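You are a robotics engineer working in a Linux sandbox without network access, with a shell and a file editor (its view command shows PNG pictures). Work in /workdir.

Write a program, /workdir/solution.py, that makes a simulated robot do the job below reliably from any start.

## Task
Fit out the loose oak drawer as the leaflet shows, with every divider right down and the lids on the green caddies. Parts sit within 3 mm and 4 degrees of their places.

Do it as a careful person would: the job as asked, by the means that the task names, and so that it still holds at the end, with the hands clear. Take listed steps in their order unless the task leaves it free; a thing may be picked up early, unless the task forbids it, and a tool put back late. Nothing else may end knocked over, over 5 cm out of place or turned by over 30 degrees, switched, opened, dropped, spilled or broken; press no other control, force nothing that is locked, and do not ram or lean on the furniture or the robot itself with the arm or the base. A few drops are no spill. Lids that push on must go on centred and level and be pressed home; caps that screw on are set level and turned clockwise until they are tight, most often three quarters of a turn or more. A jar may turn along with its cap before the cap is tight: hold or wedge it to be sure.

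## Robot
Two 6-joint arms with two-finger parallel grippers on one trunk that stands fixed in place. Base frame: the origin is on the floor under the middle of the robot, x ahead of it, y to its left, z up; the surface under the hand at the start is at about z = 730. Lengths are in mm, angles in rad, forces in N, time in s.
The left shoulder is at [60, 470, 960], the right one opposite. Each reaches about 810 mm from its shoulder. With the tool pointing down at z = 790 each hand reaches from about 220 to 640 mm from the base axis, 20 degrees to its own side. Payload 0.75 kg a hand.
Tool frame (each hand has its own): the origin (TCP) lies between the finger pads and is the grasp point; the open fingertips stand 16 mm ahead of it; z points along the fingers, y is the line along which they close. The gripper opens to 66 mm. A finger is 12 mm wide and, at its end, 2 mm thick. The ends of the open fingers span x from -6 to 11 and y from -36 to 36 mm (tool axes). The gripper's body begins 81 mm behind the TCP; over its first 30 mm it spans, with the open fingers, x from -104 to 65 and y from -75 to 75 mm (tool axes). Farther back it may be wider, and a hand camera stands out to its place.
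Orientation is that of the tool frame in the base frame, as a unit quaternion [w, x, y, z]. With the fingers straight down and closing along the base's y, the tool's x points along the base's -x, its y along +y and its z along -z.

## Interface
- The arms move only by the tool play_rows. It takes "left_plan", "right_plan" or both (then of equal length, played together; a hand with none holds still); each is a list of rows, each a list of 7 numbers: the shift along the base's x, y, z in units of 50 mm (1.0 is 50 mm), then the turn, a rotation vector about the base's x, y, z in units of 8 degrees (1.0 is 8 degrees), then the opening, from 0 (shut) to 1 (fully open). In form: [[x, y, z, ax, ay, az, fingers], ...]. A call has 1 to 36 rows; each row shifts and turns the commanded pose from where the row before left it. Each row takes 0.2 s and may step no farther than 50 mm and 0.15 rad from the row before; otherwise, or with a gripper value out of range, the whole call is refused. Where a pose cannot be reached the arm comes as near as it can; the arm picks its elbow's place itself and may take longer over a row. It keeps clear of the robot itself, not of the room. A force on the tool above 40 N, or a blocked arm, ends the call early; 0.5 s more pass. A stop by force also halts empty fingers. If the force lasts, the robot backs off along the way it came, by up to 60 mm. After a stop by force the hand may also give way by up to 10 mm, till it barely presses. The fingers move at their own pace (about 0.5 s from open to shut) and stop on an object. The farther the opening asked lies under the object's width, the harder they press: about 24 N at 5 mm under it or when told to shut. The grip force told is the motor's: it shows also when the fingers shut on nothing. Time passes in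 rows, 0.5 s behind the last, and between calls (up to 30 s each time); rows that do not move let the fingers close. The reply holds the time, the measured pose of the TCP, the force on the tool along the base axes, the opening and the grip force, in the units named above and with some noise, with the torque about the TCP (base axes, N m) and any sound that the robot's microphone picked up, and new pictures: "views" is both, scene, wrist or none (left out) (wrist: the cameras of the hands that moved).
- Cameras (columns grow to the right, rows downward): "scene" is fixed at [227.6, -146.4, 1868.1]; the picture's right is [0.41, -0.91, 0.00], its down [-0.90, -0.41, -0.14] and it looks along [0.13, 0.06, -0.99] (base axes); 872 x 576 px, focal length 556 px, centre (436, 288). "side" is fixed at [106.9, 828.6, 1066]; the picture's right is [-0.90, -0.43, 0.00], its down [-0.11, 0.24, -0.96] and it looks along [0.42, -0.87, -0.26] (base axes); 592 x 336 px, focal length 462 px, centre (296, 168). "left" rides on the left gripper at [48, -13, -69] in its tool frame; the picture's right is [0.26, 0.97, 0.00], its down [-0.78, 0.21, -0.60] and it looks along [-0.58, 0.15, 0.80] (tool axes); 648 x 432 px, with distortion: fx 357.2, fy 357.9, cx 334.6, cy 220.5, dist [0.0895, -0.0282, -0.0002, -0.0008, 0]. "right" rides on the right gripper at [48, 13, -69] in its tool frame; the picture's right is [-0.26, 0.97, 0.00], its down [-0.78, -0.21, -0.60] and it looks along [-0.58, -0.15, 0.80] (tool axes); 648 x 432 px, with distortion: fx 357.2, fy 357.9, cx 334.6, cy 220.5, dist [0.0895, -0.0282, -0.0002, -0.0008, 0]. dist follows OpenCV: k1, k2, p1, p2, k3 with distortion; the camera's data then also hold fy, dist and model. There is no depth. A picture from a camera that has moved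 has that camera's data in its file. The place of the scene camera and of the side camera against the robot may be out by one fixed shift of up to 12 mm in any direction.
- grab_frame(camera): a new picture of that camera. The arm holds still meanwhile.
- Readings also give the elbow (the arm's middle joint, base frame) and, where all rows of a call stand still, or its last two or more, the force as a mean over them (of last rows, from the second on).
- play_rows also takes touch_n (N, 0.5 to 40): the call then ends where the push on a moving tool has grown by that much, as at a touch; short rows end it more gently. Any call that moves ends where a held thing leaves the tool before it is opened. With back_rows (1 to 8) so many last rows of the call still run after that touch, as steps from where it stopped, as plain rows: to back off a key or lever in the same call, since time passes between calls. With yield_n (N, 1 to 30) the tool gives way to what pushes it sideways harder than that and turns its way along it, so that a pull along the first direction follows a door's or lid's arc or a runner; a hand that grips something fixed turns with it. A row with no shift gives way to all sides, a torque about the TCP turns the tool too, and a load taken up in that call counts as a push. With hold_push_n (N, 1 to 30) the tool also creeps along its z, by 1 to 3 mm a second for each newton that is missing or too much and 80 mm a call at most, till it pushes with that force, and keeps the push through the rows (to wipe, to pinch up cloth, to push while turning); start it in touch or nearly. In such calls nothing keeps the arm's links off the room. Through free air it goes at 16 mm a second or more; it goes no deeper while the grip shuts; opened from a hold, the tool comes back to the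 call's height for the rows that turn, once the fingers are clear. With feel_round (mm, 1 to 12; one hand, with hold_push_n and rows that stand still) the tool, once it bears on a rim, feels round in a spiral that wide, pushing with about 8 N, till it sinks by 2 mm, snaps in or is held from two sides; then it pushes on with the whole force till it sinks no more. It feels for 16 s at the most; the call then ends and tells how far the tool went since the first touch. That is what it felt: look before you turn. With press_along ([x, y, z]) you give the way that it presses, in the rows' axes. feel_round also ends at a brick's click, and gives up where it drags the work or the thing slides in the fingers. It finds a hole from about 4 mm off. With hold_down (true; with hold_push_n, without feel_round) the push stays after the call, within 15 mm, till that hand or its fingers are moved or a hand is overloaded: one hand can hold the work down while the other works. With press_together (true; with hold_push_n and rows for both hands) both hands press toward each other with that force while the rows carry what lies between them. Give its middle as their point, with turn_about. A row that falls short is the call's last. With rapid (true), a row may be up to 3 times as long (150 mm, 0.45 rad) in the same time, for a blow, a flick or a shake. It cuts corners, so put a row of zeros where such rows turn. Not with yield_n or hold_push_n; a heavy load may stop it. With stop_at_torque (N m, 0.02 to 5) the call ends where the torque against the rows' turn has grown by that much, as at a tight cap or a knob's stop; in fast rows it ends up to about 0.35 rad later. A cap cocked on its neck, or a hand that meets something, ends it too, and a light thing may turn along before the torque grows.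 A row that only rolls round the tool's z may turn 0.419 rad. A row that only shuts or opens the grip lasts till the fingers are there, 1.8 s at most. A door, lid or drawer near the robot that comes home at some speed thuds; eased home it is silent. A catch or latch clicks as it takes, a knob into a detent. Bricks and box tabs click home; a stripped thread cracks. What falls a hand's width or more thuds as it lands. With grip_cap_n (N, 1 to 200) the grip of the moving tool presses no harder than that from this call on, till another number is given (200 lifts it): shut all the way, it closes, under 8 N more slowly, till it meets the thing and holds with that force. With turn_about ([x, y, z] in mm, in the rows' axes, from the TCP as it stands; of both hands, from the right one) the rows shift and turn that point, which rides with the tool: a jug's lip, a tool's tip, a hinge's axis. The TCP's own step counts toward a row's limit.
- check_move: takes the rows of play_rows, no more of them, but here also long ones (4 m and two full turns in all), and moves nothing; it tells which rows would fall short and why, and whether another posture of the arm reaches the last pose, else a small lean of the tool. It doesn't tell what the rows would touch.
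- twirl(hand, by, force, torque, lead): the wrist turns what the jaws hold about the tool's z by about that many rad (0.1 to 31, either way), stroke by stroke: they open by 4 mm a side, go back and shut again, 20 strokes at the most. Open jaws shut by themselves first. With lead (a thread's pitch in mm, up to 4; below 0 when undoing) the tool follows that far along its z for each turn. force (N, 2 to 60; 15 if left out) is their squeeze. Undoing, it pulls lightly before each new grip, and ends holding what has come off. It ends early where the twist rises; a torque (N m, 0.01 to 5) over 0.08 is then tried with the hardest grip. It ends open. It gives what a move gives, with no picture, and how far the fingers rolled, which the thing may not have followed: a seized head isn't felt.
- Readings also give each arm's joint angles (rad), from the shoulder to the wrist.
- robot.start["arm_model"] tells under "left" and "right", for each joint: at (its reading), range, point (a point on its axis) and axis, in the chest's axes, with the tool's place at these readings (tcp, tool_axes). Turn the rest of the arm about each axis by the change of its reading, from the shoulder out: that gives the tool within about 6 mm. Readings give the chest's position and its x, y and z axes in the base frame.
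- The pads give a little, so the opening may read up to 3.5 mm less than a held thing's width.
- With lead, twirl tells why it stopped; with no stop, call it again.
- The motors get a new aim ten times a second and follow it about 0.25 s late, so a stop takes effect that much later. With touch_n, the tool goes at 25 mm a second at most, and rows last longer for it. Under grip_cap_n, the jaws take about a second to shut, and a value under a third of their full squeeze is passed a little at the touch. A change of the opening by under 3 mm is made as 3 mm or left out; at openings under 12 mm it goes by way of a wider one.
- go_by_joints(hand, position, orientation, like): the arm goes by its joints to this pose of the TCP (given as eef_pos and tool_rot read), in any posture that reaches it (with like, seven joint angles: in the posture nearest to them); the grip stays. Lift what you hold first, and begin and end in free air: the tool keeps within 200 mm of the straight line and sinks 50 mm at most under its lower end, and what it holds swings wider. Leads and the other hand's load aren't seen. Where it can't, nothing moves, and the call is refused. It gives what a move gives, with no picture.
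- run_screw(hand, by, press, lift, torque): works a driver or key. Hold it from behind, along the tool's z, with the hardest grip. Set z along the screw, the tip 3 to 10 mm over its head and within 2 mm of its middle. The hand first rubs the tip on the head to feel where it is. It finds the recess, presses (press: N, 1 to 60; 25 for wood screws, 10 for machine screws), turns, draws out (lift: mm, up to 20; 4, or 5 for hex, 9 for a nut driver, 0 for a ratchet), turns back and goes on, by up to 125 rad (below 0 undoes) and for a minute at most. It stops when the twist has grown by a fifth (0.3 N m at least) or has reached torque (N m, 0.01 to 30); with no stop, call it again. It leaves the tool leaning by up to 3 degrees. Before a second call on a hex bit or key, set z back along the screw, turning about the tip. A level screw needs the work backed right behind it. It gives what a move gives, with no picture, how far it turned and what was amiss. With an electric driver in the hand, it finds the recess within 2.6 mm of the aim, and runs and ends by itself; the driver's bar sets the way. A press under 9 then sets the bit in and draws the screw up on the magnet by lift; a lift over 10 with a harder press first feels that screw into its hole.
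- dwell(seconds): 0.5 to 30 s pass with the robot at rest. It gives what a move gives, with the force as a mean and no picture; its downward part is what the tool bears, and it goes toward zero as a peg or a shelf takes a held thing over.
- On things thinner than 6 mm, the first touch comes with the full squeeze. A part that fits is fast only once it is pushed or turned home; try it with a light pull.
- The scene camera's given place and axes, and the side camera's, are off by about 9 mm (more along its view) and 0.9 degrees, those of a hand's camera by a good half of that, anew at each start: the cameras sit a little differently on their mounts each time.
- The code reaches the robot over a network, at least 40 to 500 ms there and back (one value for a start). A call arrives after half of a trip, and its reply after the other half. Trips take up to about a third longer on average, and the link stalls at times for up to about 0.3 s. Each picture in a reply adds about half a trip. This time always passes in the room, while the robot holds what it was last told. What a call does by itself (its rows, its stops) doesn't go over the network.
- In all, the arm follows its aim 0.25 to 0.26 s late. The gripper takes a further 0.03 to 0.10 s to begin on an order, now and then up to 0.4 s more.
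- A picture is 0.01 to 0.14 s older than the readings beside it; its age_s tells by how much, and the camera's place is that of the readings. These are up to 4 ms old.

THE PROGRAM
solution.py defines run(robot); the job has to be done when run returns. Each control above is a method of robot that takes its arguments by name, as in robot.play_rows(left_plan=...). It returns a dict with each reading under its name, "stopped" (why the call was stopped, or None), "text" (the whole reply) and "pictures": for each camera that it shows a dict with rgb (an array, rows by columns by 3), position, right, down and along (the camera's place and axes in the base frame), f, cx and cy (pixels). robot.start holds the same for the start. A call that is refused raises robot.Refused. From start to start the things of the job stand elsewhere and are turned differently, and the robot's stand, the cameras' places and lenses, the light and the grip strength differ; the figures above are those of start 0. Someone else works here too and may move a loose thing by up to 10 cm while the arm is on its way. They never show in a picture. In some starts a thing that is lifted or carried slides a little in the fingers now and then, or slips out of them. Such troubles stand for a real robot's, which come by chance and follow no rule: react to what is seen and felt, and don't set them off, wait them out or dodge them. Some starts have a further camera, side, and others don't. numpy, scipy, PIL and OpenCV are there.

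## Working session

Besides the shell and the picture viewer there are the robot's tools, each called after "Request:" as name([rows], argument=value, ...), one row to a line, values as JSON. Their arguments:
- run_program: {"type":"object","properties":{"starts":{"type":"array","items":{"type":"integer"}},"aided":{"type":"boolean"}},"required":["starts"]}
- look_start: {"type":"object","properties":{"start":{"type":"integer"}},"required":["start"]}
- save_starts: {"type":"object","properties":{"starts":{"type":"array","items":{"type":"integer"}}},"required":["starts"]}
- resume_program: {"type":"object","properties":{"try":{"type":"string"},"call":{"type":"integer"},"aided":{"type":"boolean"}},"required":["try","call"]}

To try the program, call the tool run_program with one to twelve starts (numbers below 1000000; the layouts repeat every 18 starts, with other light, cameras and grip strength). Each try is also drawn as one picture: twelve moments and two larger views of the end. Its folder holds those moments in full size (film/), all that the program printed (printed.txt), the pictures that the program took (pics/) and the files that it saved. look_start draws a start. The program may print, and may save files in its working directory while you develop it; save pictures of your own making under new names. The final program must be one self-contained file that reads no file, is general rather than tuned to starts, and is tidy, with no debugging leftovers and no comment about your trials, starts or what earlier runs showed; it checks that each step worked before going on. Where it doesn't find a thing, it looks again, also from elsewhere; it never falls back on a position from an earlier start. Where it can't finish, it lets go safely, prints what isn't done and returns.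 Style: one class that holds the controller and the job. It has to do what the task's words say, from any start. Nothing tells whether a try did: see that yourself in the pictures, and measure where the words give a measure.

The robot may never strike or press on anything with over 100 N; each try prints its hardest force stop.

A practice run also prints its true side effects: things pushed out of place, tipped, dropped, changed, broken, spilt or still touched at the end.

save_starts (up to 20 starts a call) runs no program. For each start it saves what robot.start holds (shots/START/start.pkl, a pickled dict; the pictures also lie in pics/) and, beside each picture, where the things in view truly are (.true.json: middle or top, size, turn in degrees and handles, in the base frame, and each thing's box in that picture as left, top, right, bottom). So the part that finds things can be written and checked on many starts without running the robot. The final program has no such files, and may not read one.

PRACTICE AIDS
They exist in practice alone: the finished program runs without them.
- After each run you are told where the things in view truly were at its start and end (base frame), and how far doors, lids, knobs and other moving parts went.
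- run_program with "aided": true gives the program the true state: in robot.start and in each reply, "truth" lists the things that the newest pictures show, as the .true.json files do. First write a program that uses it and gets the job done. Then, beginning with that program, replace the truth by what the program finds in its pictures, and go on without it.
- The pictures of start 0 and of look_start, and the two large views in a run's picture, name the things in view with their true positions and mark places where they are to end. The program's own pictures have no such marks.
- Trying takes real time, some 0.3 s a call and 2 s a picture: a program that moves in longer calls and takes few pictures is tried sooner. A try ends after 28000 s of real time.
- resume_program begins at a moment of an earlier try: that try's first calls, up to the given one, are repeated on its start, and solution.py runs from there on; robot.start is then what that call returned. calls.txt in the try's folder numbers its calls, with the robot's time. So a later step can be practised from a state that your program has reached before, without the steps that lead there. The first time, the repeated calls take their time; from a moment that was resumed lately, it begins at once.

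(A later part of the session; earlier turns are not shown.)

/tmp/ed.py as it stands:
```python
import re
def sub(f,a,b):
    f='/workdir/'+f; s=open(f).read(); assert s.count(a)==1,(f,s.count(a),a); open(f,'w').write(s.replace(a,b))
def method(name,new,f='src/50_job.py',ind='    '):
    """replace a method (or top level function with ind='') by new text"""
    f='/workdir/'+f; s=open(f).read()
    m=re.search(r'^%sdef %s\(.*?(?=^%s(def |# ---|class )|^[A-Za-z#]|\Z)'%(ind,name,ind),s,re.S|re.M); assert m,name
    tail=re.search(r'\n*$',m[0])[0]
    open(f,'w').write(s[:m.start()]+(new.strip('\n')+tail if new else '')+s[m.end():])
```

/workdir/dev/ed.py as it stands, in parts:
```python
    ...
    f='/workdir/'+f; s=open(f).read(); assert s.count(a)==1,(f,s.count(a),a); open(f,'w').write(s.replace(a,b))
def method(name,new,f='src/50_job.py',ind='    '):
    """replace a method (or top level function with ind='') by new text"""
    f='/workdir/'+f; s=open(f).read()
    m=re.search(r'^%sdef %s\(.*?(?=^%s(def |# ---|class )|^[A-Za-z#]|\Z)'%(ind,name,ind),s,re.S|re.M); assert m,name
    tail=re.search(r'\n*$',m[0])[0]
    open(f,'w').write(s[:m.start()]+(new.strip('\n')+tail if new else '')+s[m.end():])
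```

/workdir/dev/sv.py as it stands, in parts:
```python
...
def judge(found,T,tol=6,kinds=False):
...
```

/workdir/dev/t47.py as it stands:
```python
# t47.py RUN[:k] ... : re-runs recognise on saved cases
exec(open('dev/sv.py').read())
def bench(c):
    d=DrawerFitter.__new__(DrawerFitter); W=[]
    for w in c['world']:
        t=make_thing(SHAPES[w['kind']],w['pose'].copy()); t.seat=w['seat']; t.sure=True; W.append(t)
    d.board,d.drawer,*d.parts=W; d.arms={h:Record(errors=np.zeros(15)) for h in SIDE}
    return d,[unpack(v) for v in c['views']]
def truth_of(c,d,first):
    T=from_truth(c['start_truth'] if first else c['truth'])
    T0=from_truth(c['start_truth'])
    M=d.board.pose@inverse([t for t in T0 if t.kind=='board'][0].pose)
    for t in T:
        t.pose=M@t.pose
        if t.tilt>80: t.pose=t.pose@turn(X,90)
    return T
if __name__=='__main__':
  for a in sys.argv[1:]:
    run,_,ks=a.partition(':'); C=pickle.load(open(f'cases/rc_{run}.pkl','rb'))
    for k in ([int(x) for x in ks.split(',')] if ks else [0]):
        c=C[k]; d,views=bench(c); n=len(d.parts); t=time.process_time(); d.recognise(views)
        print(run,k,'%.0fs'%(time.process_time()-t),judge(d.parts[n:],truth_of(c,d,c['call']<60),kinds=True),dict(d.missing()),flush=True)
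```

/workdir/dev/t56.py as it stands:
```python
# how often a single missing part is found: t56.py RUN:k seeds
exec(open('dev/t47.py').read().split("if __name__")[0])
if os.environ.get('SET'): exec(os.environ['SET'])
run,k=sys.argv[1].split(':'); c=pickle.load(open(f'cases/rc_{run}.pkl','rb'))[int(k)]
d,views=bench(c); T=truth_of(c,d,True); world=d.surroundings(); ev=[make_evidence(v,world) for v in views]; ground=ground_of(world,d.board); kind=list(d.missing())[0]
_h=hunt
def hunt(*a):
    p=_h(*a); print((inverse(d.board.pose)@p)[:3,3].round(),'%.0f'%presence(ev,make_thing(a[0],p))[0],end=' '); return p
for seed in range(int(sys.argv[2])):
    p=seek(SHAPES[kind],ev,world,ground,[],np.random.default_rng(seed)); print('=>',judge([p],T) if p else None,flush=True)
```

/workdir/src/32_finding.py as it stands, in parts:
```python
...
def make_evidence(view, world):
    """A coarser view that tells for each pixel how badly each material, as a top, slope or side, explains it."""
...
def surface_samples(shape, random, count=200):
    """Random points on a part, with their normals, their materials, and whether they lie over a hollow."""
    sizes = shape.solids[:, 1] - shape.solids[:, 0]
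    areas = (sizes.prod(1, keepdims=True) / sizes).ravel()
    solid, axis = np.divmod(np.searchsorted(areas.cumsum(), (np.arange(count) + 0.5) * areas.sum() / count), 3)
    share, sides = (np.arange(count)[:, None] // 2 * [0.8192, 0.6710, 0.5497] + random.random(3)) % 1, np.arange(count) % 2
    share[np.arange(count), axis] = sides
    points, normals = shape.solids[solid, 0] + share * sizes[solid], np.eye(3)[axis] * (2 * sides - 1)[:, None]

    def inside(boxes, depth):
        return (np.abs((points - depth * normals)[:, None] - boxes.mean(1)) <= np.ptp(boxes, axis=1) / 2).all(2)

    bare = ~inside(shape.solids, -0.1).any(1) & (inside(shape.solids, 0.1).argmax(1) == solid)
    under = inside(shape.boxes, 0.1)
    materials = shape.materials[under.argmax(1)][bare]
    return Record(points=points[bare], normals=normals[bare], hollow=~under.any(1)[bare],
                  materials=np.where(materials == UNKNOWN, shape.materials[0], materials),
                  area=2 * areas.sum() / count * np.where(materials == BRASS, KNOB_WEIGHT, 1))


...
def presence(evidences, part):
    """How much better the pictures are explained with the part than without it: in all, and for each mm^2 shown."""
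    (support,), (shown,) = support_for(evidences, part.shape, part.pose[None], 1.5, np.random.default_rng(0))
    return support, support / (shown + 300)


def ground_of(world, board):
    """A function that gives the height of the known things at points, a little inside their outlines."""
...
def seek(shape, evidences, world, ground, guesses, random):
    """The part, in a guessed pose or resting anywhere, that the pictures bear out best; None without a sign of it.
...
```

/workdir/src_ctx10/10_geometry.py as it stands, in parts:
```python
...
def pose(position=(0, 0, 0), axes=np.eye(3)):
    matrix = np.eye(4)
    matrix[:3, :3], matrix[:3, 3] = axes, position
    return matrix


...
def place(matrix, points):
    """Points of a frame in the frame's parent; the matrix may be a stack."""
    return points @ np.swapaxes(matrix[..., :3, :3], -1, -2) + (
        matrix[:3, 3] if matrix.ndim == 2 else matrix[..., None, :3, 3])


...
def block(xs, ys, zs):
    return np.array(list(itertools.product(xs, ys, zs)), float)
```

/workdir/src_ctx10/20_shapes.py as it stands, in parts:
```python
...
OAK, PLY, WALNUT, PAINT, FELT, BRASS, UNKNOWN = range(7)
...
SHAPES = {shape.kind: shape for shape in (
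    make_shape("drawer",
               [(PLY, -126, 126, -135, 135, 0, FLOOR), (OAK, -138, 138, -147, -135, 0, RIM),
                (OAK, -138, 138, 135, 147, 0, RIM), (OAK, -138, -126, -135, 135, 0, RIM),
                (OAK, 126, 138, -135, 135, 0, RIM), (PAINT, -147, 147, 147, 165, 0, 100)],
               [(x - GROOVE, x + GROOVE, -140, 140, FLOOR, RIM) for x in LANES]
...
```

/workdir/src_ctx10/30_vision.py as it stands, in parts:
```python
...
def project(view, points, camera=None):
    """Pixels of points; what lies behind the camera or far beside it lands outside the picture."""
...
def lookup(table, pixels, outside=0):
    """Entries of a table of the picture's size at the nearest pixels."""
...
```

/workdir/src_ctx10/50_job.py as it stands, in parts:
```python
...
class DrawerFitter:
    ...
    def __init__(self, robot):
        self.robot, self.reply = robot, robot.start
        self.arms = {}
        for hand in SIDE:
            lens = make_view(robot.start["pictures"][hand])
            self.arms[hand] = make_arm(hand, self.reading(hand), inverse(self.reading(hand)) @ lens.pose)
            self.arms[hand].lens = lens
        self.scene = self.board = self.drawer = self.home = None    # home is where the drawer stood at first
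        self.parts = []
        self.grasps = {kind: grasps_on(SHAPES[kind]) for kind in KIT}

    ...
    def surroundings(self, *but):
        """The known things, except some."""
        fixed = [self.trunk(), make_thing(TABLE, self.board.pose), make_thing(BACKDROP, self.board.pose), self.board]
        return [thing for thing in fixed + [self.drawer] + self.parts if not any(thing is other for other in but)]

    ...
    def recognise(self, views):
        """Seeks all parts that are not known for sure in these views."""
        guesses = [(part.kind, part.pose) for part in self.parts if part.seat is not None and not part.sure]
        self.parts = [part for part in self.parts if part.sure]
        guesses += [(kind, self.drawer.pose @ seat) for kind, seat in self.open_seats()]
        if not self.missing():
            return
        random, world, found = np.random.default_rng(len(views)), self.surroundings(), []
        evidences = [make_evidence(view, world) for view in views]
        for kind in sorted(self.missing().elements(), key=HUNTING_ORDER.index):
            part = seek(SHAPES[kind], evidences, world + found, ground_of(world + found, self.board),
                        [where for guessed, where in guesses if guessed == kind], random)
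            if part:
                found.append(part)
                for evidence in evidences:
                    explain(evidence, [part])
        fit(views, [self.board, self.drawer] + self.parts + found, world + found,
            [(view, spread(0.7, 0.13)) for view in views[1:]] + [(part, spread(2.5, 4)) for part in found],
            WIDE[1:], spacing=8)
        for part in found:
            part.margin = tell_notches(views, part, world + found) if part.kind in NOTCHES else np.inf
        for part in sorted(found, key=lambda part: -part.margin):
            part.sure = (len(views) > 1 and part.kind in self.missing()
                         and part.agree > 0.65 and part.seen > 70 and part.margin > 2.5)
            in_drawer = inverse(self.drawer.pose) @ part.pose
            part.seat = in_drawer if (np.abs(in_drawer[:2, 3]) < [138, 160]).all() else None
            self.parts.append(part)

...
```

```bash
cd /workdir && grep -n "KNOB_WEIGHT" src/32_finding.py && cat > dev/t58.py <<'EOF'
exec(open('dev/t47.py').read().split("if __name__")[0])
run,k=sys.argv[1].split(':'); c=pickle.load(open(f'cases/rc_{run}.pkl','rb'))[int(k)]
d,views=bench(c); T=truth_of(c,d,True); world=d.surroundings(); ev=[make_evidence(v,world) for v in views]; ground=ground_of(world,d.board)
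p=seek(SHAPES['lid'],ev,world,ground,[],np.random.default_rng(1)); print(judge([p],T))
for w in (0,1,3):
    KNOB_WEIGHT=w; print(w,presence(ev,p),[round(presence([e],p)[0]) for e in ev])
tiles=[]
for e,v in zip(ev,views):
    u=project(v,p.pose[None,:3,3])[0]
    if not lookup(v.free,u[None])[0]: continue
    r=int(v.focal[0]/np.linalg.norm(p.pose[:3,3]-v.pose[:3,3])*45); S=300/(2*r)
    a=cv2.copyMakeBorder(v.rgb,r,r,r,r,0); x,y=u.round().astype(int); a=cv2.resize(a[y:y+2*r,x:x+2*r],(300,300),interpolation=2)
    for q in project(v,place(p.pose,block(*p.shape.solids[2].T))): cv2.circle(a,tuple(((q-[x-r,y-r]+.5)*S).astype(int)),2,(0,0,255),-1)
    tiles.append(a)
cv2.imwrite('pics/a.png',np.hstack(tiles)[...,::-1])
EOF
timeout 300 python3 dev/t58.py 028_start34:3
```

```text
10:KNOB_WEIGHT = 3.0        # brass tells more than wood, of which there is much about
81:                  area=2 * areas.sum() / count * np.where(materials == BRASS, KNOB_WEIGHT, 1))
0.95/55?
0 (np.float64(5004.287020428374), np.float64(0.8175180723738139)) [-229, 0, 0, 0, 0, 998, 0, 0, 3393, 0, 299, 0, 544, 0, 0, 0]
1 (np.float64(5006.963181144474), np.float64(0.7219395936338102)) [-374, 0, 0, 0, 0, 998, 0, 0, 3540, 0, 299, 0, 544, 0, 0, 0]
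3 (np.float64(5012.3155025766755), np.float64(0.5853003774199597)) [-663, 0, 0, 0, 0, 998, 0, 0, 3835, 0, 299, 0, 544, 0, 0, 0]
```

View /workdir/pics/a.png

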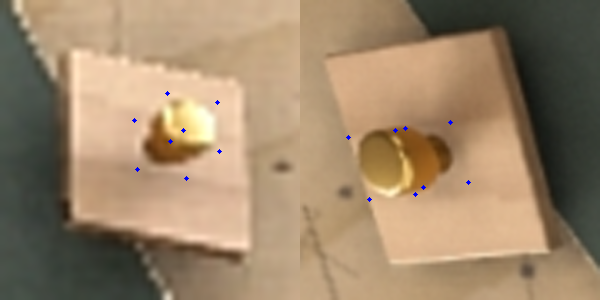

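```bash
cd /workdir && cat > /tmp/e1.py <<'EOF'
exec(open('dev/ed.py').read())
F='src/32_finding.py'
sub(F,'''    materials = shape.materials[under.argmax(1)][bare]
    return Record(points=points[bare], normals=normals[bare], hollow=~under.any(1)[bare],
                  materials=np.where(materials == UNKNOWN, shape.materials[0], materials),
                  area=2 * areas.sum() / count * np.where(materials == BRASS, KNOB_WEIGHT, 1))''',
'''    points, materials = points[bare], shape.materials[under.argmax(1)][bare]
    points[materials == BRASS] += 0.4 * (shape.bounds[1] * Z - points[materials == BRASS])    # a knob is slimmer than its box
    return Record(points=points, normals=normals[bare], hollow=~under.any(1)[bare],
                  materials=np.where(materials == UNKNOWN, shape.materials[0], materials),
                  area=2 * areas.sum() / count * np.where(materials == BRASS, KNOB_WEIGHT, 1))''')
EOF
python3 /tmp/e1.py && (timeout 300 python3 dev/t58.py 028_start34:3; SET="KNOB_WEIGHT=2" timeout 500 python3 dev/t56.py 028_start34:3 8 > /tmp/a2.txt &  SET="KNOB_WEIGHT=1" timeout 500 python3 dev/t56.py 028_start34:3 8 > /tmp/a1.txt; wait; cat /tmp/a1.txt /tmp/a2.txt)
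```

```text
0.95/55?
0 (np.float64(3707.885869252494), np.float64(0.6080623043542315)) [-102, 0, 0, 0, 0, 926, 0, 0, 2330, 0, 277, 0, 276, 0, 0, 0]
1 (np.float64(5378.580690503954), np.float64(0.7774348391957939)) [440, 0, 0, 0, 0, 926, 0, 0, 3459, 0, 277, 0, 276, 0, 0, 0]
3 (np.float64(8719.970333006875), np.float64(1.0187640288629942)) [1522, 0, 0, 0, 0, 926, 0, 0, 5718, 0, 277, 0, 276, 0, 0, 0]
[ 186. -258.   20.] 7242 [93. 49. 45.] 5532 [-115. -471.    6.] 3767 => 0.95/55?
[93. 20. 43.] 4150 [-204.  236.   29.] 3129 [ 186. -245.   22.] 5554 [-115. -472.    5.] 5162 => 0.93/55?
[94. 37. 43.] 4971 [-115. -470.    6.] 4483 => 0.93/55?
[97. 41. 43.] 4786 [-113. -471.    7.] 4556 => 0.95/55?
[ 185. -248.   21.] 6461 [95. 48. 43.] 6171 [-115. -472.    5.] 4282 => 0.95/55?
[96. 54. 43.] 6816 [-114. -470.    6.] 4760 => 0.95/55?
[93. 48. 41.] 5554 [ 186. -262.   19.] 7310 [-116. -473.    8.] 3264 [ 96. -34.  45.] 4318 [-210.  410.   29.] 1234 [-205.  267.   29.] 3016 => <lid e2 y1 t2/15 q0.57/52?>
[94. 42. 44.] 6334 [ 96. -33.  44.] 3998 [-111. -465.   10.] 2902 => <lid e392 y-31 t121/0 q0.31/106?>
[-114. -472.    6.] 5822 => 0.95/55?
[-116. -470.    7.] 6103 => 0.93/55?
[-116. -472.    6.] 5573 => 0.95/55?
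[-115. -470.    5.] 7295 => 0.96/53?
[-114. -471.    7.] 5817 => 0.95/55?
[-112. -462.   10.] 2832 [92. 49. 42.] 4149 [-193.  408.   29.] -3177 [ 185. -262.   21.] 7932 [-210. -303.   28.] 3502 [ 97. -27.  42.] 2192 => <lid e11 y5 t27/15 q0.36/62?>
[-114. -472.    5.] 7571 => 0.95/55?
[-115. -472.    6.] 6640 => 0.93/55?
```

```bash
cd /workdir && cat > /tmp/e1.py <<'EOF'
exec(open('dev/ed.py').read())
F='src/50_job.py'
sub(F,'''        random, world, found = np.random.default_rng(len(views)), self.surroundings(), []
''','''        world, found = self.surroundings(), []
''')
sub(F,'''if guessed == kind], random)''','''if guessed == kind], self.random)''')
sub(F,'''        self.parts = []
        self.grasps''','''        self.parts, self.random = [], np.random.default_rng(0)
        self.grasps''')
sub('dev/t47.py','''d.board,d.drawer,*d.parts=W;''','''d.random=np.random.default_rng(int(os.environ.get('SEED',0))); d.board,d.drawer,*d.parts=W;''')
sub('dev/t47.py',"""if __name__=='__main__':""","""if os.environ.get('SET'): exec(os.environ['SET'])
if __name__=='__main__':""")
EOF
python3 /tmp/e1.py && (timeout 560 python3 dev/t56.py 028_start34:3 12 > /tmp/a2.txt &  timeout 560 python3 dev/t47.py 028_start34:0,1 028_start49 024_start23 024_start24 > /tmp/a1.txt; wait; cat /tmp/a1.txt /tmp/a2.txt)
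```

```text
028_start34 0 92s 0.91/151 0.94/50? 0.95/156 0.86/203 0.90/72 <green c e15 y-2 t155/0 q0.34/139?> 0.96/178/m12.5 0.93/425/m9.0 0.95/342/m5.9 0.89/357/m5.6 0.92/170/m5.1 0.98/92/m1.0? {}
028_start34 1 20s 0.93/54? 0.93/166/m2.5 {}
028_start49 0 230s 0.94/168 0.72/159 0.88/106 0.48/307? 0.89/130 <long di e8 y0 t92/90 q0.72/321/m23.6> 0.86/405/m7.8 <lane di e4 y-0 t17/0 q0.40/500/m6.9?> <one-slo e6 y-0 t13/0 q0.51/436/m6.5?> 0.88/114/m2.8 {'short divider': 1, 'green caddy': 1}
024_start23 0 70s 0.90/103 0.89/50? 0.95/210 0.90/156 0.89/265 0.78/134 0.98/126/m7.4 0.91/273/m4.4 0.89/310/m4.2 0.90/302/m4.0 0.92/169/m2.9 0.90/125/m2.4? {}
024_start24 0 72s 0.95/181 0.86/103 0.93/383 0.90/134 0.89/101 0.85/91 0.93/203/m14.2 0.96/624/m14.1 0.77/527/m11.5 0.95/608/m9.9 0.90/106/m1.3? 0.94/97/m1.1? {}
[-118. -468.    9.] 9209 => 0.94/55?
[-114. -470.    6.] 7852 => 0.95/55?
[-115. -470.    6.] 9995 => 0.96/53?
[-116. -471.    5.] 8911 => 0.93/55?
[-113. -469.    6.] 7530 => 0.96/53?
[-116. -471.    9.] 6826 => 0.75/49?
[-109. -463.   13.] 3084 [-205.  261.   29.] 2417 [-198.  409.   25.] -3828 [95. 39. 43.] 2058 [ 193. -264.   25.] 3439 [-220. -323.   -8.] 807 => <lid e150 y-38 t60/0 q0.16/356?>
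[-115. -470.    5.] 9848 => 0.96/53?
[-115. -472.    8.] 6868 [-205.  254.   29.] 2168 [ 185. -256.   22.] 5943 [-206.  380.   28.] -3048 [-210. -309.   28.] 3990 [94. 15. 44.] -341 => <lid e2 y1 t2/15 q0.55/52?>
[-116. -469.    6.] 7807 => 0.95/55?
[-119. -468.   11.] 3163 [ 184. -257.   22.] 7153 [-207. -129.   25.] 1743 [-220. -315.   -2.] 1501 [-227.  270.   -0.] 585 [-205.   75.   29.] 1986 => <lid e7 y-5 t10/15 q0.58/50?>
[-114. -470.    6.] 7927 => 0.93/55?
```

```bash
cd /workdir && (timeout 570 python3 dev/t47.py 024_start25 025_start22 025_start27 025_start28 025_start33 026_start26 > /tmp/a2.txt &  timeout 570 python3 dev/t47.py 026_start29 026_start32 026_start30:0,1,2,3,4,5,6,7,8,9,10,11,12,13 > /tmp/a1.txt; wait; cat /tmp/a1.txt /tmp/a2.txt); cat dev/t50.py
```

```text
026_start29 0 84s 0.94/150 0.89/78 0.94/310 0.98/85 0.89/243 0.92/329 0.96/282/m21.1 0.90/514/m11.6 0.93/485/m10.2 0.93/432/m7.4 0.95/105/m6.1 0.92/146/m0.7? {}
026_start32 0 99s 0.91/117 0.82/177 0.91/295 0.88/138 0.92/129 <green c e11 y-1 t161/0 q0.42/175?> 0.94/311/m18.3 0.94/577/m14.9 0.92/473/m12.7 0.88/78/m5.2 0.86/494/m5.1 0.88/113/m1.1? {}
026_start30 0 88s 0.91/165 0.86/136 0.97/186 0.99/141 0.91/222 0.89/143 0.96/594/m13.9 0.85/506/m11.6 0.95/247/m10.0 0.96/591/m7.5 0.95/187/m7.0 1.00/131/m2.8 {}
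026_start30 1 5s 1.00/101 {}
026_start30 2 7s 0.63/77? {}
026_start30 3 7s 0.67/131 {}
026_start30 4 7s 0.69/165 {}
026_start30 5 9s 0.83/236 {}
026_start30 6 5s 0.64/54? {}
026_start30 7 6s 0.77/131 {}
026_start30 8 8s 0.79/180 {}
026_start30 9 9s 0.77/245 {}
026_start30 10 5s 0.89/62? {}
026_start30 11 7s 0.72/121 {}
026_start30 12 8s 0.85/166 {}
026_start30 13 9s 0.79/226 {}
024_start25 0 84s 0.86/157 0.87/123 0.97/262 0.93/266 0.92/264 0.89/153 0.96/286/m19.4 0.81/572/m13.9 0.90/588/m11.6 0.80/487/m8.5 0.90/154/m8.0 0.89/127/m0.8? {}
025_start22 0 72s 0.89/190 0.89/172 0.86/291 0.90/295 0.92/255 0.77/120 0.94/188/m13.8 0.92/411/m9.5 0.94/469/m8.4 0.79/338/m7.4 0.73/74/m3.4 0.91/100/m0.6? {}
025_start27 0 58s 0.85/111 0.75/53? 0.89/83 0.86/105 0.91/243 0.90/192 0.90/176/m12.9 0.87/372/m10.7 0.86/347/m7.6 0.92/350/m5.5 0.72/89/m4.6 0.92/70/m1.0? {}
025_start28 0 75s 0.95/147 0.81/145 0.83/308 0.80/271 0.76/195 0.93/170 0.88/300/m16.5 0.84/480/m10.3 0.79/472/m9.0 0.75/105/m4.4 0.69/301/m2.9 0.86/86/m0.8? {}
025_start33 0 86s 0.91/177 0.82/113 0.89/312 0.90/130 0.93/160 0.88/165 0.98/313/m18.6 0.91/657/m16.0 0.90/580/m11.5 0.95/504/m10.5 0.85/131/m4.8 0.92/64/m2.8? {}
026_start26 0 88s 0.91/170 0.92/76 0.89/354 0.94/118 0.85/157 0.87/197 0.91/554/m12.7 0.92/507/m10.1 0.87/465/m9.3 0.93/208/m9.3 0.95/155/m1.9? 0.91/114/m0.2? {}
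exec(open('dev/lib.py').read())
import time
for run in sys.argv[1:]:
    C=pickle.load(open(f'cases/{run}.pkl','rb'))
    for c in C:
        if c['held'] or not c['doubts'] or any(i<2 or c['world'][i]['seat'] is None for i,_ in c['doubts']): continue
        W,V,world=load_case(c); ds=[(W[1],resting(1.2,.35))]+[(W[i],d) for i,d in c['doubts']]
        register(V,W[:2],ds,[8*d for _,d in ds],world); out=[]; t=time.process_time()
        for p,_ in ds[1:]: out.append('%s %.2f/%d P%.1f'%(p.kind[:5],p.agree,p.seen,presence(V,p,[w for w in world if w is not p])))
        t=time.process_time()-t; ab=[]
        if len(ds)==2:
            op=[(k,s) for st in STEPS for k,s in st if not any(sits_in(p,k,s) for p in W[2:])][:2]
            for k,s in op:
                g=make_thing(SHAPES[k],W[1].pose@s); fit(V,[g],world+[g],[(g,spread(.8,.6))],WIDE[1:]); ab.append('%s %.2f/%d P%.1f'%(k[:5],g.agree,g.seen,presence(V,g,world)))
        print(run[-2:],c['call'],' | '.join(out),'%.1fs'%t,'  ABSENT',' | '.join(ab),flush=True)
```

```bash
cd /workdir && sed -i 's/presence(V,p,\[w for w in world if w is not p\])/presence([make_evidence(v,[w for w in world if w is not p]) for v in V],p)[1]/; s/presence(V,g,world)/presence([make_evidence(v,world) for v in V],g)[1]/' dev/t50.py && (timeout 560 python3 dev/t50.py 026_start29 023_start19 > /tmp/a1.txt & timeout 560 python3 dev/t50.py 026_start30 026_start32 > /tmp/a2.txt; wait; cat /tmp/a1.txt /tmp/a2.txt | cut -c1-200)
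```

```text
29 85 one-s 0.92/145 P2.2 0.9s   ABSENT lane  0.34/82 P-2.5 | lane  0.00/21 P-2.7
29 209 lane  0.95/126 P2.6 1.0s   ABSENT lane  0.07/25 P-2.7 | long  0.11/106 P-2.9
29 311 lane  0.99/130 P1.7 1.0s   ABSENT long  0.21/52 P-3.5 | short 0.19/21 P-1.5
29 357 long  0.60/125 P3.6 0.8s   ABSENT short 0.00/0 P0.0 | short 0.00/0 P0.0
29 424 short 0.83/72 P1.7 0.8s   ABSENT short 0.20/38 P-2.0 | green 0.11/9 P-2.0
29 456 short 0.90/63 P1.6 0.7s   ABSENT green 0.22/35 P-2.8 | green 0.30/8 P-2.0
29 488 green 0.95/129 P3.1 0.8s   ABSENT green 0.08/34 P-2.6 | walnu 0.45/47 P-1.8
29 550 green 0.88/199 P2.8 0.7s   ABSENT walnu 0.15/73 P-3.1 | walnu 0.29/120 P-3.0
29 583 walnu 0.92/129 P2.5 0.8s   ABSENT walnu 0.14/118 P-1.8 | lid 0.28/36 P-2.6
29 612 walnu 0.92/158 P2.1 0.8s   ABSENT lid 0.00/1 P-0.5 | lid 0.45/88 P-2.9
29 636 lid 0.89/104 P1.9 0.8s   ABSENT lid 0.00/0 P0.0
29 669 lid 0.80/95 P1.4 0.8s   ABSENT 
29 672 lid 0.92/117 P1.6 0.7s   ABSENT 
29 691 lid 0.93/15 P1.1 | lid 0.80/63 P1.2 | walnu 0.96/29 P2.2 | walnu 0.93/71 P2.3 | long  0.64/64 P2.3 | short 0.85/34 P2.3 | short 0.82/32 P0.6 3.0s   ABSENT 
19 84 one-s 0.93/133 P1.8 0.8s   ABSENT lane  0.05/126 P-2.7 | lane  0.09/23 P-2.6
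19 130 lane  0.91/143 P2.2 0.9s   ABSENT lane  0.00/1 P-2.5 | long  0.24/23 P-2.1
19 164 lane  0.92/162 P1.6 0.8s   ABSENT long  0.22/98 P-2.8 | short 0.00/0 P0.0
19 327 long  0.80/227 P1.8 0.8s   ABSENT short 0.00/0 P0.0 | short 0.00/0 P0.0
19 377 short 0.78/134 P2.7 0.9s   ABSENT short 0.00/0 P0.0 | green 0.00/4 P-1.8
19 432 short 0.74/126 P1.9 0.8s   ABSENT green 0.33/45 P-2.7 | green 0.28/15 P-1.8
19 464 green 0.82/186 P3.5 0.8s   ABSENT green 0.00/3 P-2.3 | walnu 0.26/120 P-3.2
19 516 green 0.67/169 P2.8 0.9s   ABSENT walnu 0.17/186 P-3.1 | walnu 0.23/169 P-3.1
19 550 walnu 0.80/160 P2.2 0.9s   ABSENT walnu 0.22/196 P-2.6 | lid 0.59/67 P-2.7
19 583 walnu 0.75/148 P2.3 0.8s   ABSENT lid 0.22/33 P-2.9 | lid 0.67/41 P-2.6
19 607 lid 0.89/91 P0.9 0.8s   ABSENT lid 0.00/0 P0.0
19 636 lid 0.69/103 P1.2 0.8s   ABSENT 
19 657 lid 0.69/59 P2.0 | lid 0.57/21 P0.8 | walnu 0.86/29 P2.5 | walnu 0.98/59 P2.3 | short 0.85/33 P2.3 | short 0.62/33 P0.9 | long  0.79/71 P1.8 3.2s   ABSENT 
30 78 one-s 0.91/139 P2.4 0.9s   ABSENT lane  0.35/80 P-2.4 | lane  0.00/20 P-2.6
30 125 lane  0.97/126 P1.8 0.9s   ABSENT lane  0.00/0 P-1.2 | long  0.20/52 P-2.3
30 164 lane  0.97/143 P1.6 1.0s   ABSENT long  0.33/36 P-2.1 | short 0.16/25 P-2.7
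30 222 long  0.79/199 P1.3 0.9s   ABSENT short 0.14/11 P-2.4 | short 0.00/0 P0.0
30 256 short 0.60/84 P1.5 0.8s   ABSENT short 0.00/0 P0.0 | green 0.00/4 P-1.7
30 292 short 0.70/106 P1.7 0.8s   ABSENT green 0.20/34 P-2.8 | green 0.21/24 P-2.5
30 324 green 0.92/144 P2.9 0.8s   ABSENT green 0.00/0 P-1.4 | walnu 0.23/96 P-2.8
30 354 green 0.96/141 P2.9 0.8s   ABSENT walnu 0.18/43 P-3.1 | walnu 0.15/48 P-3.1
30 386 walnu 0.84/149 P1.9 0.8s   ABSENT walnu 0.18/191 P-2.6 | lid 0.56/53 P-2.2
30 437 walnu 0.71/175 P2.1 0.9s   ABSENT lid 0.77/67 P-2.3 | lid 0.52/74 P-2.9
30 505 lid 0.00/20 P2.1 0.5s   ABSENT lid 1.00/23 P0.4 | lid 0.43/32 P-2.1
30 519 lid 0.00/26 P1.3 0.5s   ABSENT lid 0.80/5 P0.5 | lid 0.50/50 P-2.7
30 543 lid 0.50/43 P1.7 0.4s   ABSENT lid 0.98/49 P0.2 | lid 0.00/0 P0.0
30 576 lid 0.87/77 P1.2 0.6s   ABSENT lid 0.00/0 P0.0
30 612 lid 0.91/112 P1.6 0.9s   ABSENT 
30 616 lid 0.60/48 P1.9 | walnu 0.96/52 P2.3 | long  0.85/82 P1.7 | short 0.65/34 P0.9 | short 0.69/36 P1.9 | walnu 0.98/57 P2.5 | lid 0.68/25 P1.2 2.7s   ABSENT 
32 98 one-s 0.97/98 P1.8 0.9s   ABSENT lane  0.24/108 P-2.5 | lane  0.19/25 P-2.7
32 146 lane  0.90/136 P3.1 0.9s   ABSENT lane  0.00/0 P-0.1 | long  0.18/107 P-2.9
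32 179 lane  0.95/150 P1.7 0.9s   ABSENT long  0.19/75 P-2.7 | short 0.00/0 P0.0
32 229 long  0.76/262 P2.8 0.9s   ABSENT short 0.32/3 P-0.3 | short 0.00/0 P0.0
32 276 short 0.80/66 P2.5 0.8s   ABSENT short 0.00/0 P0.0 | green 0.00/2 P-0.2
32 345 short 0.87/108 P2.4 0.9s   ABSENT green 0.28/43 P-2.8 | green 0.13/41 P-2.8
32 374 green 0.89/212 P2.9 0.8s   ABSENT green 0.13/29 P-2.7 | walnu 0.18/161 P-2.6
32 402 green 0.88/194 P3.3 0.9s   ABSENT walnu 0.21/99 P-2.8 | walnu 0.14/175 P-2.9
32 441 walnu 0.87/181 P2.1 0.9s   ABSENT walnu 0.21/183 P-2.8 | lid 0.47/75 P-2.8
32 474 walnu 0.89/114 P1.9 0.9s   ABSENT lid 0.61/31 P-2.4 | lid 0.57/63 P-2.8
32 504 lid 0.90/76 P1.4 0.8s   ABSENT lid 0.00/0 P0.0
32 531 lid 0.87/102 P1.6 0.8s   ABSENT 
32 533 lid 0.80/44 P1.5 | lid 0.94/51 P1.2 | walnu 0.92/72 P1.2 | walnu 0.92/75 P1.3 | long  0.85/13 P0.0 | short 0.97/30 P2.1 | short 1.00/29 P2.0 2.5s   ABSENT 
```

```bash
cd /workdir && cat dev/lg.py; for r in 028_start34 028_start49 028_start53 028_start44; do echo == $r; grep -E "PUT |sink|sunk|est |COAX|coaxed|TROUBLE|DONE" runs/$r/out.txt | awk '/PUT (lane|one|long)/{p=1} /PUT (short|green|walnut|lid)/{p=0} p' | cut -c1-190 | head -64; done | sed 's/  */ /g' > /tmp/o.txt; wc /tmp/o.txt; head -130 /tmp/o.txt
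```

```text
# lg.py RUN a b [filter-out regex]: log lines between calls a and b
import sys,re,glob
r=glob.glob('/workdir/runs/%s*'%sys.argv[1])[0]; a,b=int(sys.argv[2]),int(sys.argv[3]); x=sys.argv[4] if len(sys.argv)>4 else 'look#|moved|sunk|sink'
for l in open(r+'/out.txt'):
    m=re.match(r'\[(\d+) ',l)
    if m and a<=int(m[1])<=b and not re.search(x,l): print(re.sub(r'\s+',' ',l).replace('[ ','[')[:150])
  260  5099 22371 /tmp/o.txt
== 028_start34
[60 t278] PUT one-slot divider right
[63 t289] est [-2.5 -3. 71.5 -0.7 0.5 0. ] TRUE [-2. -2.5 71. ] yaw 0.0 tilt 1.0 grip [ 0.8 -0.2 -1.8 0.2 0.3 0.1]
[65 t292] est [ 0.6 -1. 53.1 -0.1 -0.5 -0.2] TRUE [ 0. -0.5 53. ] yaw 0.0 tilt 0.0 grip [ 1.1 -0.6 -2.3 0.5 0.2 0.2]
[68 t295] sink [49. 35. 2.] from [-0.7 0.6 49. 0.2 0.2 -0.2]
[69 t300] sunk to [ 0.7 3.2 40.8 0.4 -0.2 0.1] cmd err [ 0.7 3.1 5.6 0.4 -0.2 0.1]
[70 t300] est [ 1. 3.5 40.9 1.6 -0.5 -0.1] TRUE [ 0. 4.5 41. ] yaw 0.0 tilt 2.0 grip [ 0.8 -0.9 -2.5 0.8 -1. 0.2]
[70 t300] COAX [44.8 37.1]
[72 t307] est [-1.9 -1. 41.4 1.2 -0.1 0.4] TRUE [-3. -1.5 42. ] yaw 1.0 tilt 1.0 grip [ 0.8 -0.9 -2.5 0.8 -1. 0.2]
[72 t307] coaxed [44.2 38.5]
[75 t311] est [ 0.3 1. 54.6 0.8 -0. 0.2] TRUE [-1. 1.5 55. ] yaw 1.0 tilt 1.0 grip [ 0.6 -1. -2.9 0.8 -1.9 0.1]
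[77 t314] sink [48.2 34.2 2.6] from [-0.2 -0.1 49.2 -0.2 -0. -0.1]
[78 t319] sunk to [ 0.5 0.2 35.1 0.1 -0.1 0.1] cmd err [ 0.6 0.2 0.8 0.1 -0.1 0.1]
[79 t319] est [ 0.1 0.3 34.8 -0. -0.2 0. ] TRUE [ 0. 0.5 35. ] yaw 0.0 tilt 0.0 grip [ 0.6 -1. -2.9 0.8 -1.9 0.1]
[79 t319] sink [34.2 20.2 2.6] from [ 0.1 0.3 34.8 -0. -0.2 0. ]
[80 t325] sunk to [ 0.2 -0.1 20.7 -0.1 -0.1 0. ] cmd err [ 0.2 -0.1 0.5 -0.1 -0.1 0. ]
[81 t326] est [-0. 0.1 20.2 -0.3 -0.3 -0.1] TRUE [-1. 0.5 21. ] yaw 0.0 tilt 0.0 grip [ 0.6 -1. -2.9 0.8 -1.9 0.1]
[81 t326] sink [20.2 6.2 2.6] from [-0. 0.1 20.2 -0.3 -0.3 -0.1]
[82 t331] sunk to [-0. -0.3 7. 0.1 -0.1 -0. ] cmd err [-0. -0.3 0.8 0.1 -0.1 -0. ]
[83 t332] est [-0. -0.2 6.4 -0.3 -0.1 -0.1] TRUE [-1. 0.5 7. ] yaw 0.0 tilt 0.0 grip [ 0.6 -1. -2.9 0.8 -1.9 0.1]
[83 t332] sink [ 6.2 -3. 0. ] from [-0. -0.2 6.4 -0.3 -0.1 -0.1]
[84 t334] sunk to [ 0.3 -1. 0.1 0.3 -0.2 0.1] cmd err [ 0.3 -1.1 2.9 0.3 -0.2 0.1]
[85 t335] est [-0.2 -0.5 -0.5 0.2 0.2 0.1] TRUE [-1. -0.5 0. ] yaw 0.0 tilt 0.0 grip [ 0.6 -1. -2.9 0.8 -1.9 0.1]
[90 t342] DONE one-slot divider est [-0.6 0. -0.3 0.1 0.1 -0.1] TRUE [-1. -0.5 0. ] yaw 0.0 tilt 0.0
[117 t400] PUT lane divider right
[120 t409] est [-0.9 -1.7 76.6 0.7 -0.8 -0.1] TRUE [-1. -2.5 76. ] yaw 0.0 tilt 1.0 grip [-1.8 -0.1 0.3 -0. -0.4 -0. ]
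[123 t412] est [ 1.3 -0.1 54. 0.3 -0. -0.2] TRUE [ 1. -0.5 54. ] yaw 0.0 tilt 0.0 grip [-1.8 -0.2 0. -0.1 -0.3 -0.1]
[126 t416] sink [49. 35. 2.] from [ 0.3 1.5 49.9 0.2 -0.2 0. ]
[127 t421] sunk to [-0.7 0.5 37.4 0.3 0.2 0.3] cmd err [-0.3 0.5 2. 0.3 0.2 0.3]
[128 t422] est [-0.6 -0.3 36.8 0. -0.1 0.1] TRUE [ 0. -0.5 36. ] yaw 0.0 tilt 0.0 grip [-1.8 -0.2 0. -0.1 -0.3 -0.1]
[128 t422] sink [35. 21. 2.] from [-0.6 -0.3 36.8 0. -0.1 0.1]
[129 t427] sunk to [-0.8 -0.1 20.5 -0. -0. -0.2] cmd err [-1.1 -0.1 -0.5 -0. -0. -0.2]
[130 t428] est [-1.1 -0. 20.2 0. 0. -0. ] TRUE [-1. -0.5 20. ] yaw 0.0 tilt 0.0 grip [-1.8 -0.2 0. -0.1 -0.3 -0.1]
[130 t428] sink [20.2 6.2 2. ] from [-1.1 -0. 20.2 0. 0. -0. ]
[131 t434] sunk to [-0.4 -1.1 7.7 -0. -0. -0.2] cmd err [-0.7 -1. 1.5 -0. -0. -0.2]
[132 t434] est [-0.9 -0.7 7.2 -0.2 -0. -0. ] TRUE [ 0. -1.5 7. ] yaw 0.0 tilt 0.0 grip [-1.8 -0.2 0. -0.1 -0.3 -0.1]
[132 t434] sink [ 6.2 -3. 0. ] from [-0.9 -0.7 7.2 -0.2 -0. -0. ]
[133 t436] sunk to [-0.4 -0.6 0.7 0.2 0.1 -0.3] cmd err [-0.7 -0.6 3.5 0.2 0.1 -0.3]
[134 t437] est [-0.3 -0.2 0. 0.1 0.1 -0.2] TRUE [ 0. -0.5 0. ] yaw 0.0 tilt 0.0 grip [-1.8 -0.2 0. -0.1 -0.3 -0.1]
[139 t445] DONE lane divider est [-0.4 -0.1 -0.1 0.1 -0.1 -0.1] TRUE [ 0. -1.5 0. ] yaw 0.0 tilt 0.0
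[168 t514] PUT lane divider right
[171 t523] est [-1.4 -3.9 77.1 -0.3 0.2 -0.4] TRUE [-2. -3.5 77. ] yaw 0.0 tilt 1.0 grip [-1.8 -0.3 -1.4 0.2 -0.4 0.2]
[174 t527] est [-1.4 0.4 52. -0. 0.2 0.1] TRUE [-2. 0.5 52. ] yaw 0.0 tilt 0.0 grip [-1.7 -0.4 -1.1 0.2 -0.5 0.1]
[175 t528] sink [49. 35. 2.] from [-0.8 -0. 49.2 -0.1 -0.1 0.1]
[176 t534] sunk to [ 0.3 0.7 34.8 0.1 -0.2 -0.2] cmd err [ 0.2 0.7 -0.2 0.1 -0.2 -0.2]
[177 t534] est [ 0.7 0.6 34.9 0.4 -0.5 -0.2] TRUE [ 0. 0.5 35. ] yaw 0.0 tilt 0.0 grip [-1.7 -0.4 -1.1 0.2 -0.5 0.1]
[177 t534] sink [34.9 20.9 2. ] from [ 0.7 0.6 34.9 0.4 -0.5 -0.2]
[178 t540] sunk to [-0. -0.9 19.8 -0.2 0.2 0.1] cmd err [ 0.1 -0.9 -1. -0.2 0.2 0.1]
[179 t541] est [ 0.5 -0.6 19.6 -0.1 -0.1 -0. ] TRUE [-1. -0.5 20. ] yaw 0.0 tilt 0.0 grip [-1.7 -0.4 -1.1 0.2 -0.5 0.1]
[179 t541] sink [19.6 5.6 2. ] from [ 0.5 -0.6 19.6 -0.1 -0.1 -0. ]
[180 t546] sunk to [ 0.1 -0.5 5.4 -0. -0. -0. ] cmd err [ 0.1 -0.5 -0.2 -0. -0. -0. ]
[181 t547] est [ 0.3 -0.1 4.7 -0.1 0. 0.1] TRUE [-1. -0.5 5. ] yaw 0.0 tilt 0.0 grip [-1.7 -0.4 -1.1 0.2 -0.5 0.1]
[181 t547] sink [ 4.7 -3. 0. ] from [ 0.3 -0.1 4.7 -0.1 0. 0.1]
[182 t549] sunk to [ 0.6 -0.3 -0.2 0.2 -0.1 -0.1] cmd err [ 0.5 -0.4 2.7 0.2 -0.1 -0.1]
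[183 t550] est [ 0.5 -0.1 -0.5 0.1 -0.1 -0. ] TRUE [ 0. -0.5 0. ] yaw 0.0 tilt 0.0 grip [-1.7 -0.4 -1.1 0.2 -0.5 0.1]
[188 t558] DONE lane divider est [-0. -0.1 -0.3 0.1 0.1 0.1] TRUE [-1. -0.5 0. ] yaw 0.0 tilt 0.0
[197 t577] TROUBLE the left arm was stopped: stopped in row 7 (left hand): the held thing left the tool; the commanded pose is now the measured one @ fill_all fill fill take move
[238 t701] PUT long divider right
[241 t714] est [-0.3 2.3 79.3 1.3 -1.4 1.1] TRUE [ 0. 1.5 79. ] yaw 1.0 tilt 2.0 grip [ 0.1 -0.3 -1.4 0.3 0.4 0.1]
[244 t718] est [-0.8 -1.4 52.1 -0. 0. -0.4] TRUE [ 0. -2.5 52. ] yaw 0.0 tilt 0.0 grip [ 0.1 -0.4 -1.6 0.4 0.3 0.1]
[245 t720] sink [49. 35. 2.] from [ 0.6 -0.1 50.1 -0.2 0. -0.3]
[246 t725] sunk to [-0.3 0.8 35.6 0. -0.3 0.4] cmd err [-0.3 0.6 0.4 -0. -0.3 0.4]
[247 t726] est [-0.7 0.7 35.4 -0. -0.1 0.3] TRUE [ 0. -0.5 35. ] yaw 0.0 tilt 0.0 grip [ 0.1 -0.4 -1.6 0.4 0.3 0.1]
[247 t726] sink [35. 21. 2.] from [-0.7 0.7 35.4 -0. -0.1 0.3]
[248 t731] sunk to [ 0.5 1.1 21.8 -0. -0.4 0.4] cmd err [ 0.4 0.9 0.6 -0. -0.4 0.4]
== 028_start49
[78 t354] PUT one-slot divider right
[81 t363] est [-1.4 -1.5 76.9 -0.1 -0.3 0.2] TRUE [-1. -2.5 77. ] yaw 0.0 tilt 0.0 grip [ 4.9 0.3 -3.9 -0.1 0.1 -0.4]
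[83 t366] est [ 2.1 -0.2 52.8 0. -0.2 -0.6] TRUE [ 2. -1.5 53. ] yaw -1.0 tilt 0.0 grip [ 5.2 0.7 -3.7 -0.3 -0. -0.3]
[84 t368] sink [49. 35. 2.] from [ 0.8 -0. 49.7 0.1 0.1 -0.1]
[85 t372] sunk to [ 1. 0.6 36.2 0.2 -0.2 -0.3] cmd err [ 0.8 0.6 1.1 0.2 -0.2 -0.3]
[86 t373] est [ 0.9 0.6 34.8 -1.4 -0.2 -0.3] TRUE [ 0. -0.5 35. ] yaw 0.0 tilt 1.0 grip [ 5. 0.5 -2.4 -0.3 -1.6 -0.4]
[86 t373] sink [34.8 20.8 2. ] from [ 0.9 0.6 34.8 -1.4 -0.2 -0.3]
[87 t379] sunk to [ 1.2 1.3 22.5 -0. -0.5 -0.1] cmd err [ 1. 1.3 1.7 -0. -0.5 -0.1]
[88 t380] est [ 1. 1.3 22. -0.3 -0.2 -0.1] TRUE [ 0. 0.5 22. ] yaw 0.0 tilt 0.0 grip [ 5. 0.5 -2.4 -0.3 -1.6 -0.4]
[88 t380] sink [20.8 6.8 2. ] from [ 1. 1.3 22. -0.3 -0.2 -0.1]
[89 t386] sunk to [ 0.8 0.1 7.4 -0.3 -0.3 -0.3] cmd err [ 0.6 0.1 0.8 -0.3 -0.3 -0.3]
[90 t387] est [ 0.9 -0.4 6.4 -0.9 0. -0.4] TRUE [ 0. -0.5 7. ] yaw 0.0 tilt 1.0 grip [ 5. 0.5 -2.4 -0.3 -1.6 -0.4]
[90 t387] sink [ 6.4 -3. 0. ] from [ 0.9 -0.4 6.4 -0.9 0. -0.4]
[91 t389] sunk to [ 1.1 -1. -0.3 0.1 -0.2 -0.3] cmd err [ 0.9 -1. 2.6 0.1 -0.2 -0.3]
[92 t390] est [ 0.7 -0.7 -1.1 0.2 0.1 -0.5] TRUE [ 0. -1.5 0. ] yaw 0.0 tilt 0.0 grip [ 5. 0.5 -2.4 -0.3 -1.6 -0.4]
[97 t397] DONE one-slot divider est [ 0.3 0. -0.6 0.1 0.2 -0.3] TRUE [ 0. -1.5 0. ] yaw 0.0 tilt 0.0
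[122 t461] PUT lane divider right
[125 t471] est [ 1.5 -3.7 72.8 0. -0.2 -0.6] TRUE [ 2. -5.5 72. ] yaw -1.0 tilt 0.0 grip [-0.8 0.2 -1.7 -0.1 -0.2 0. ]
[128 t475] est [-3.2 -0.7 51. -0.2 0.6 0.2] TRUE [-2. -2.5 51. ] yaw 0.0 tilt 1.0 grip [-0.9 0.4 -1.9 -0.3 -0.2 0. ]
[129 t477] sink [49. 35. 2.] from [ 0.4 0.4 50.7 0.1 -0.3 -0.2]
[130 t482] sunk to [ 2.4 -2.5 40.3 0. -0.3 -0.2] cmd err [ 2.3 -2.4 5.3 0. -0.3 -0.2]
[131 t483] est [ 2.4 -2.8 39. -2.5 -0.2 -0.2] TRUE [ 3. -4.5 39. ] yaw -1.0 tilt 3.0 grip [-1.7 0.2 -0.8 -0.3 -2.7 0.1]
[131 t483] COAX [33. 45.1]
[133 t490] est [ 3.2 -3.3 38.4 -2.9 -0.5 -0.3] TRUE [ 4. -3.5 38. ] yaw 0.0 tilt 3.0 grip [-2.8 0.1 -0.3 -0.1 -4.4 -0.1]
[133 t490] coaxed [31.3 45.5]
[136 t494] est [-3.2 -1. 47. -1.6 0.7 -0.5] TRUE [-2. -1.5 46. ] yaw -1.0 tilt 2.0 grip [-2.9 0.4 -0. -0.4 -5.6 0. ]
[137 t496] sink [49.6 35.6 2.6] from [-0.5 -0.6 51. -0.1 0.3 -0. ]
[138 t501] sunk to [ 2.6 3.2 40.9 0.6 -0.5 -0.4] cmd err [ 2.3 3.1 4.9 0.6 -0.5 -0.4]
[139 t502] est [ 2.9 2.8 41.3 2. -0.6 -1. ] TRUE [ 4. 2.5 41. ] yaw -1.0 tilt 2.0 grip [-2.7 0.5 -0.4 -0.7 -4.1 0.5]
[139 t502] COAX [46.3 36.4]
[141 t508] est [-0.4 -0.2 42.4 2.6 -0.5 0.3] TRUE [ 1. -1.5 42. ] yaw 0.0 tilt 2.0 grip [-2.1 0.2 -0.7 -0.6 -2.6 0.4]
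[141 t508] coaxed [48.8 36. ]
[144 t512] est [ 0.5 1.4 59.2 0. -0.1 0. ] TRUE [ 2. 0.5 59. ] yaw 0.0 tilt 0.0 grip [-1.8 0.5 -1. -0.7 -2.4 0.4]
[147 t516] sink [52.8 38.8 3.1] from [-0.3 0.2 54.3 0. 0.2 -0. ]
[148 t522] sunk to [ 2.4 2.9 45.6 0.4 -0.6 0.2] cmd err [ 2.3 2.8 6.5 0.4 -0.6 0.2]
[149 t522] est [ 2.1 2.9 45.5 0.1 -0.6 0.5] TRUE [ 3. 2.5 45. ] yaw 0.0 tilt 0.0 grip [-1.8 0.5 -1. -0.7 -2.4 0.4]
[149 t522] sink [38.8 24.8 3.1] from [ 2.1 2.9 45.5 0.1 -0.6 0.5]
[150 t528] sunk to [-0.5 0.8 23.9 0.1 -0.1 0.2] cmd err [-0.4 0.8 -0.9 0.1 -0.1 0.2]
[151 t529] est [-0.4 0.2 24.5 1.6 -0.2 0.3] TRUE [ 1. -0.5 24. ] yaw 0.0 tilt 2.0 grip [-1.8 0.6 -1.6 -0.8 -0.9 0.2]
[151 t529] sink [24.5 10.5 3.1] from [-0.4 0.2 24.5 1.6 -0.2 0.3]
[152 t535] sunk to [-0.6 0.6 8.6 -0.2 -0.1 -0. ] cmd err [-0.7 0.7 -1.8 -0.2 -0.1 -0. ]
[153 t536] est [-0.8 1. 8.8 0. 0.1 0.1] TRUE [0. 0.5 8. ] yaw 0.0 tilt 0.0 grip [-1.8 0.6 -1.6 -0.8 -0.9 0.2]
[153 t536] sink [ 8.8 -3. 0. ] from [-0.8 1. 8.8 0. 0.1 0.1]
[154 t538] sunk to [-0.1 -0.3 0.4 0.2 -0.1 0.1] cmd err [-0.1 -0.3 3.2 0.2 -0.1 0.1]
[155 t539] est [-0.7 -0.3 0.3 0.1 0.2 0.2] TRUE [ 1. -0.5 0. ] yaw 0.0 tilt 0.0 grip [-1.8 0.6 -1.6 -0.8 -0.9 0.2]
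[160 t546] DONE lane divider est [-0.3 0.1 -0. 0.1 0.1 0.1] TRUE [ 1. -0.5 0. ] yaw 0.0 tilt 0.0
[169 t566] PUT lane divider left
[174 t595] est [ 6.2 -0.2 60.4 0.8 -1.7 1.6] TRUE [ 7. -1.5 60. ] yaw 2.0 tilt 2.0 grip [-0.4 0.8 2.7 0.3 -0.1 -0.1]
[177 t598] est [ 1.5 -1.8 51.8 -0.2 -0.5 0.1] TRUE [ 2. -2.5 52. ] yaw 1.0 tilt 1.0 grip [-0.3 0.8 3.1 0.4 -0.1 -0.2]
[180 t603] sink [49. 35. 2.] from [-0.3 0.1 48.3 0.1 -0. -0. ]
[181 t608] sunk to [ 0.2 1.5 34.8 -0. 0. -0. ] cmd err [ 0.3 1.5 -0.2 -0. 0. -0. ]
[182 t608] est [ 0.1 1.6 34.3 0.6 -0.3 -0.2] TRUE [ 0. 0.5 34. ] yaw 0.0 tilt 1.0 grip [-0.7 0.9 3.8 0.7 -0.8 0.1]
[182 t608] sink [34.3 20.3 2. ] from [ 0.1 1.6 34.3 0.6 -0.3 -0.2]
[183 t614] sunk to [ 0.2 1.9 22.2 -0. 0. -0.1] cmd err [ 0.3 1.9 1.9 -0. 0. -0.1]
[184 t615] est [ 0.2 1.7 21.9 0.1 -0.1 -0.3] TRUE [ 0. 0.5 22. ] yaw 0.0 tilt 0.0 grip [-0.7 0.9 3.8 0.7 -0.8 0.1]
[184 t615] sink [20.3 6.3 2. ] from [ 0.2 1.7 21.9 0.1 -0.1 -0.3]
[185 t621] sunk to [ 0.4 1.6 7.6 -0.1 -0.2 -0. ] cmd err [ 0.4 1.6 1.2 -0.1 -0.2 -0. ]
[186 t622] est [ 0.1 1.3 6.8 0.4 -0.4 -0.2] TRUE [0. 0.5 7. ] yaw 0.0 tilt 0.0 grip [-0.7 0.9 3.8 0.7 -0.8 0.1]
[186 t622] sink [ 6.3 -3. 0. ] from [ 0.1 1.3 6.8 0.4 -0.4 -0.2]
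[187 t624] sunk to [ 0.7 -0.1 0.3 -0.4 -0.3 0.1] cmd err [ 0.5 0. 2.9 -0.4 -0.3 0.1]
[188 t625] est [ 0.7 -0.3 -0.4 0. -0. 0.1] TRUE [ 0. -0.5 0. ] yaw 0.0 tilt 0.0 grip [-0.7 0.9 3.8 0.7 -0.8 0.1]
[193 t632] DONE lane divider est [ 0.5 -0.2 -0.2 -0. 0.1 -0. ] TRUE [ 0. -0.5 0. ] yaw 0.0 tilt 0.0
[221 t698] PUT long divider right
[224 t710] est [ -0.8 -20.6 75.1 -4.3 -1.6 -2.4] TRUE [ 0. -21.5 75. ] yaw -3.0 tilt 5.0 grip [ 0.3 0.3 -1. 0.4 -0.6 -0.1]
```

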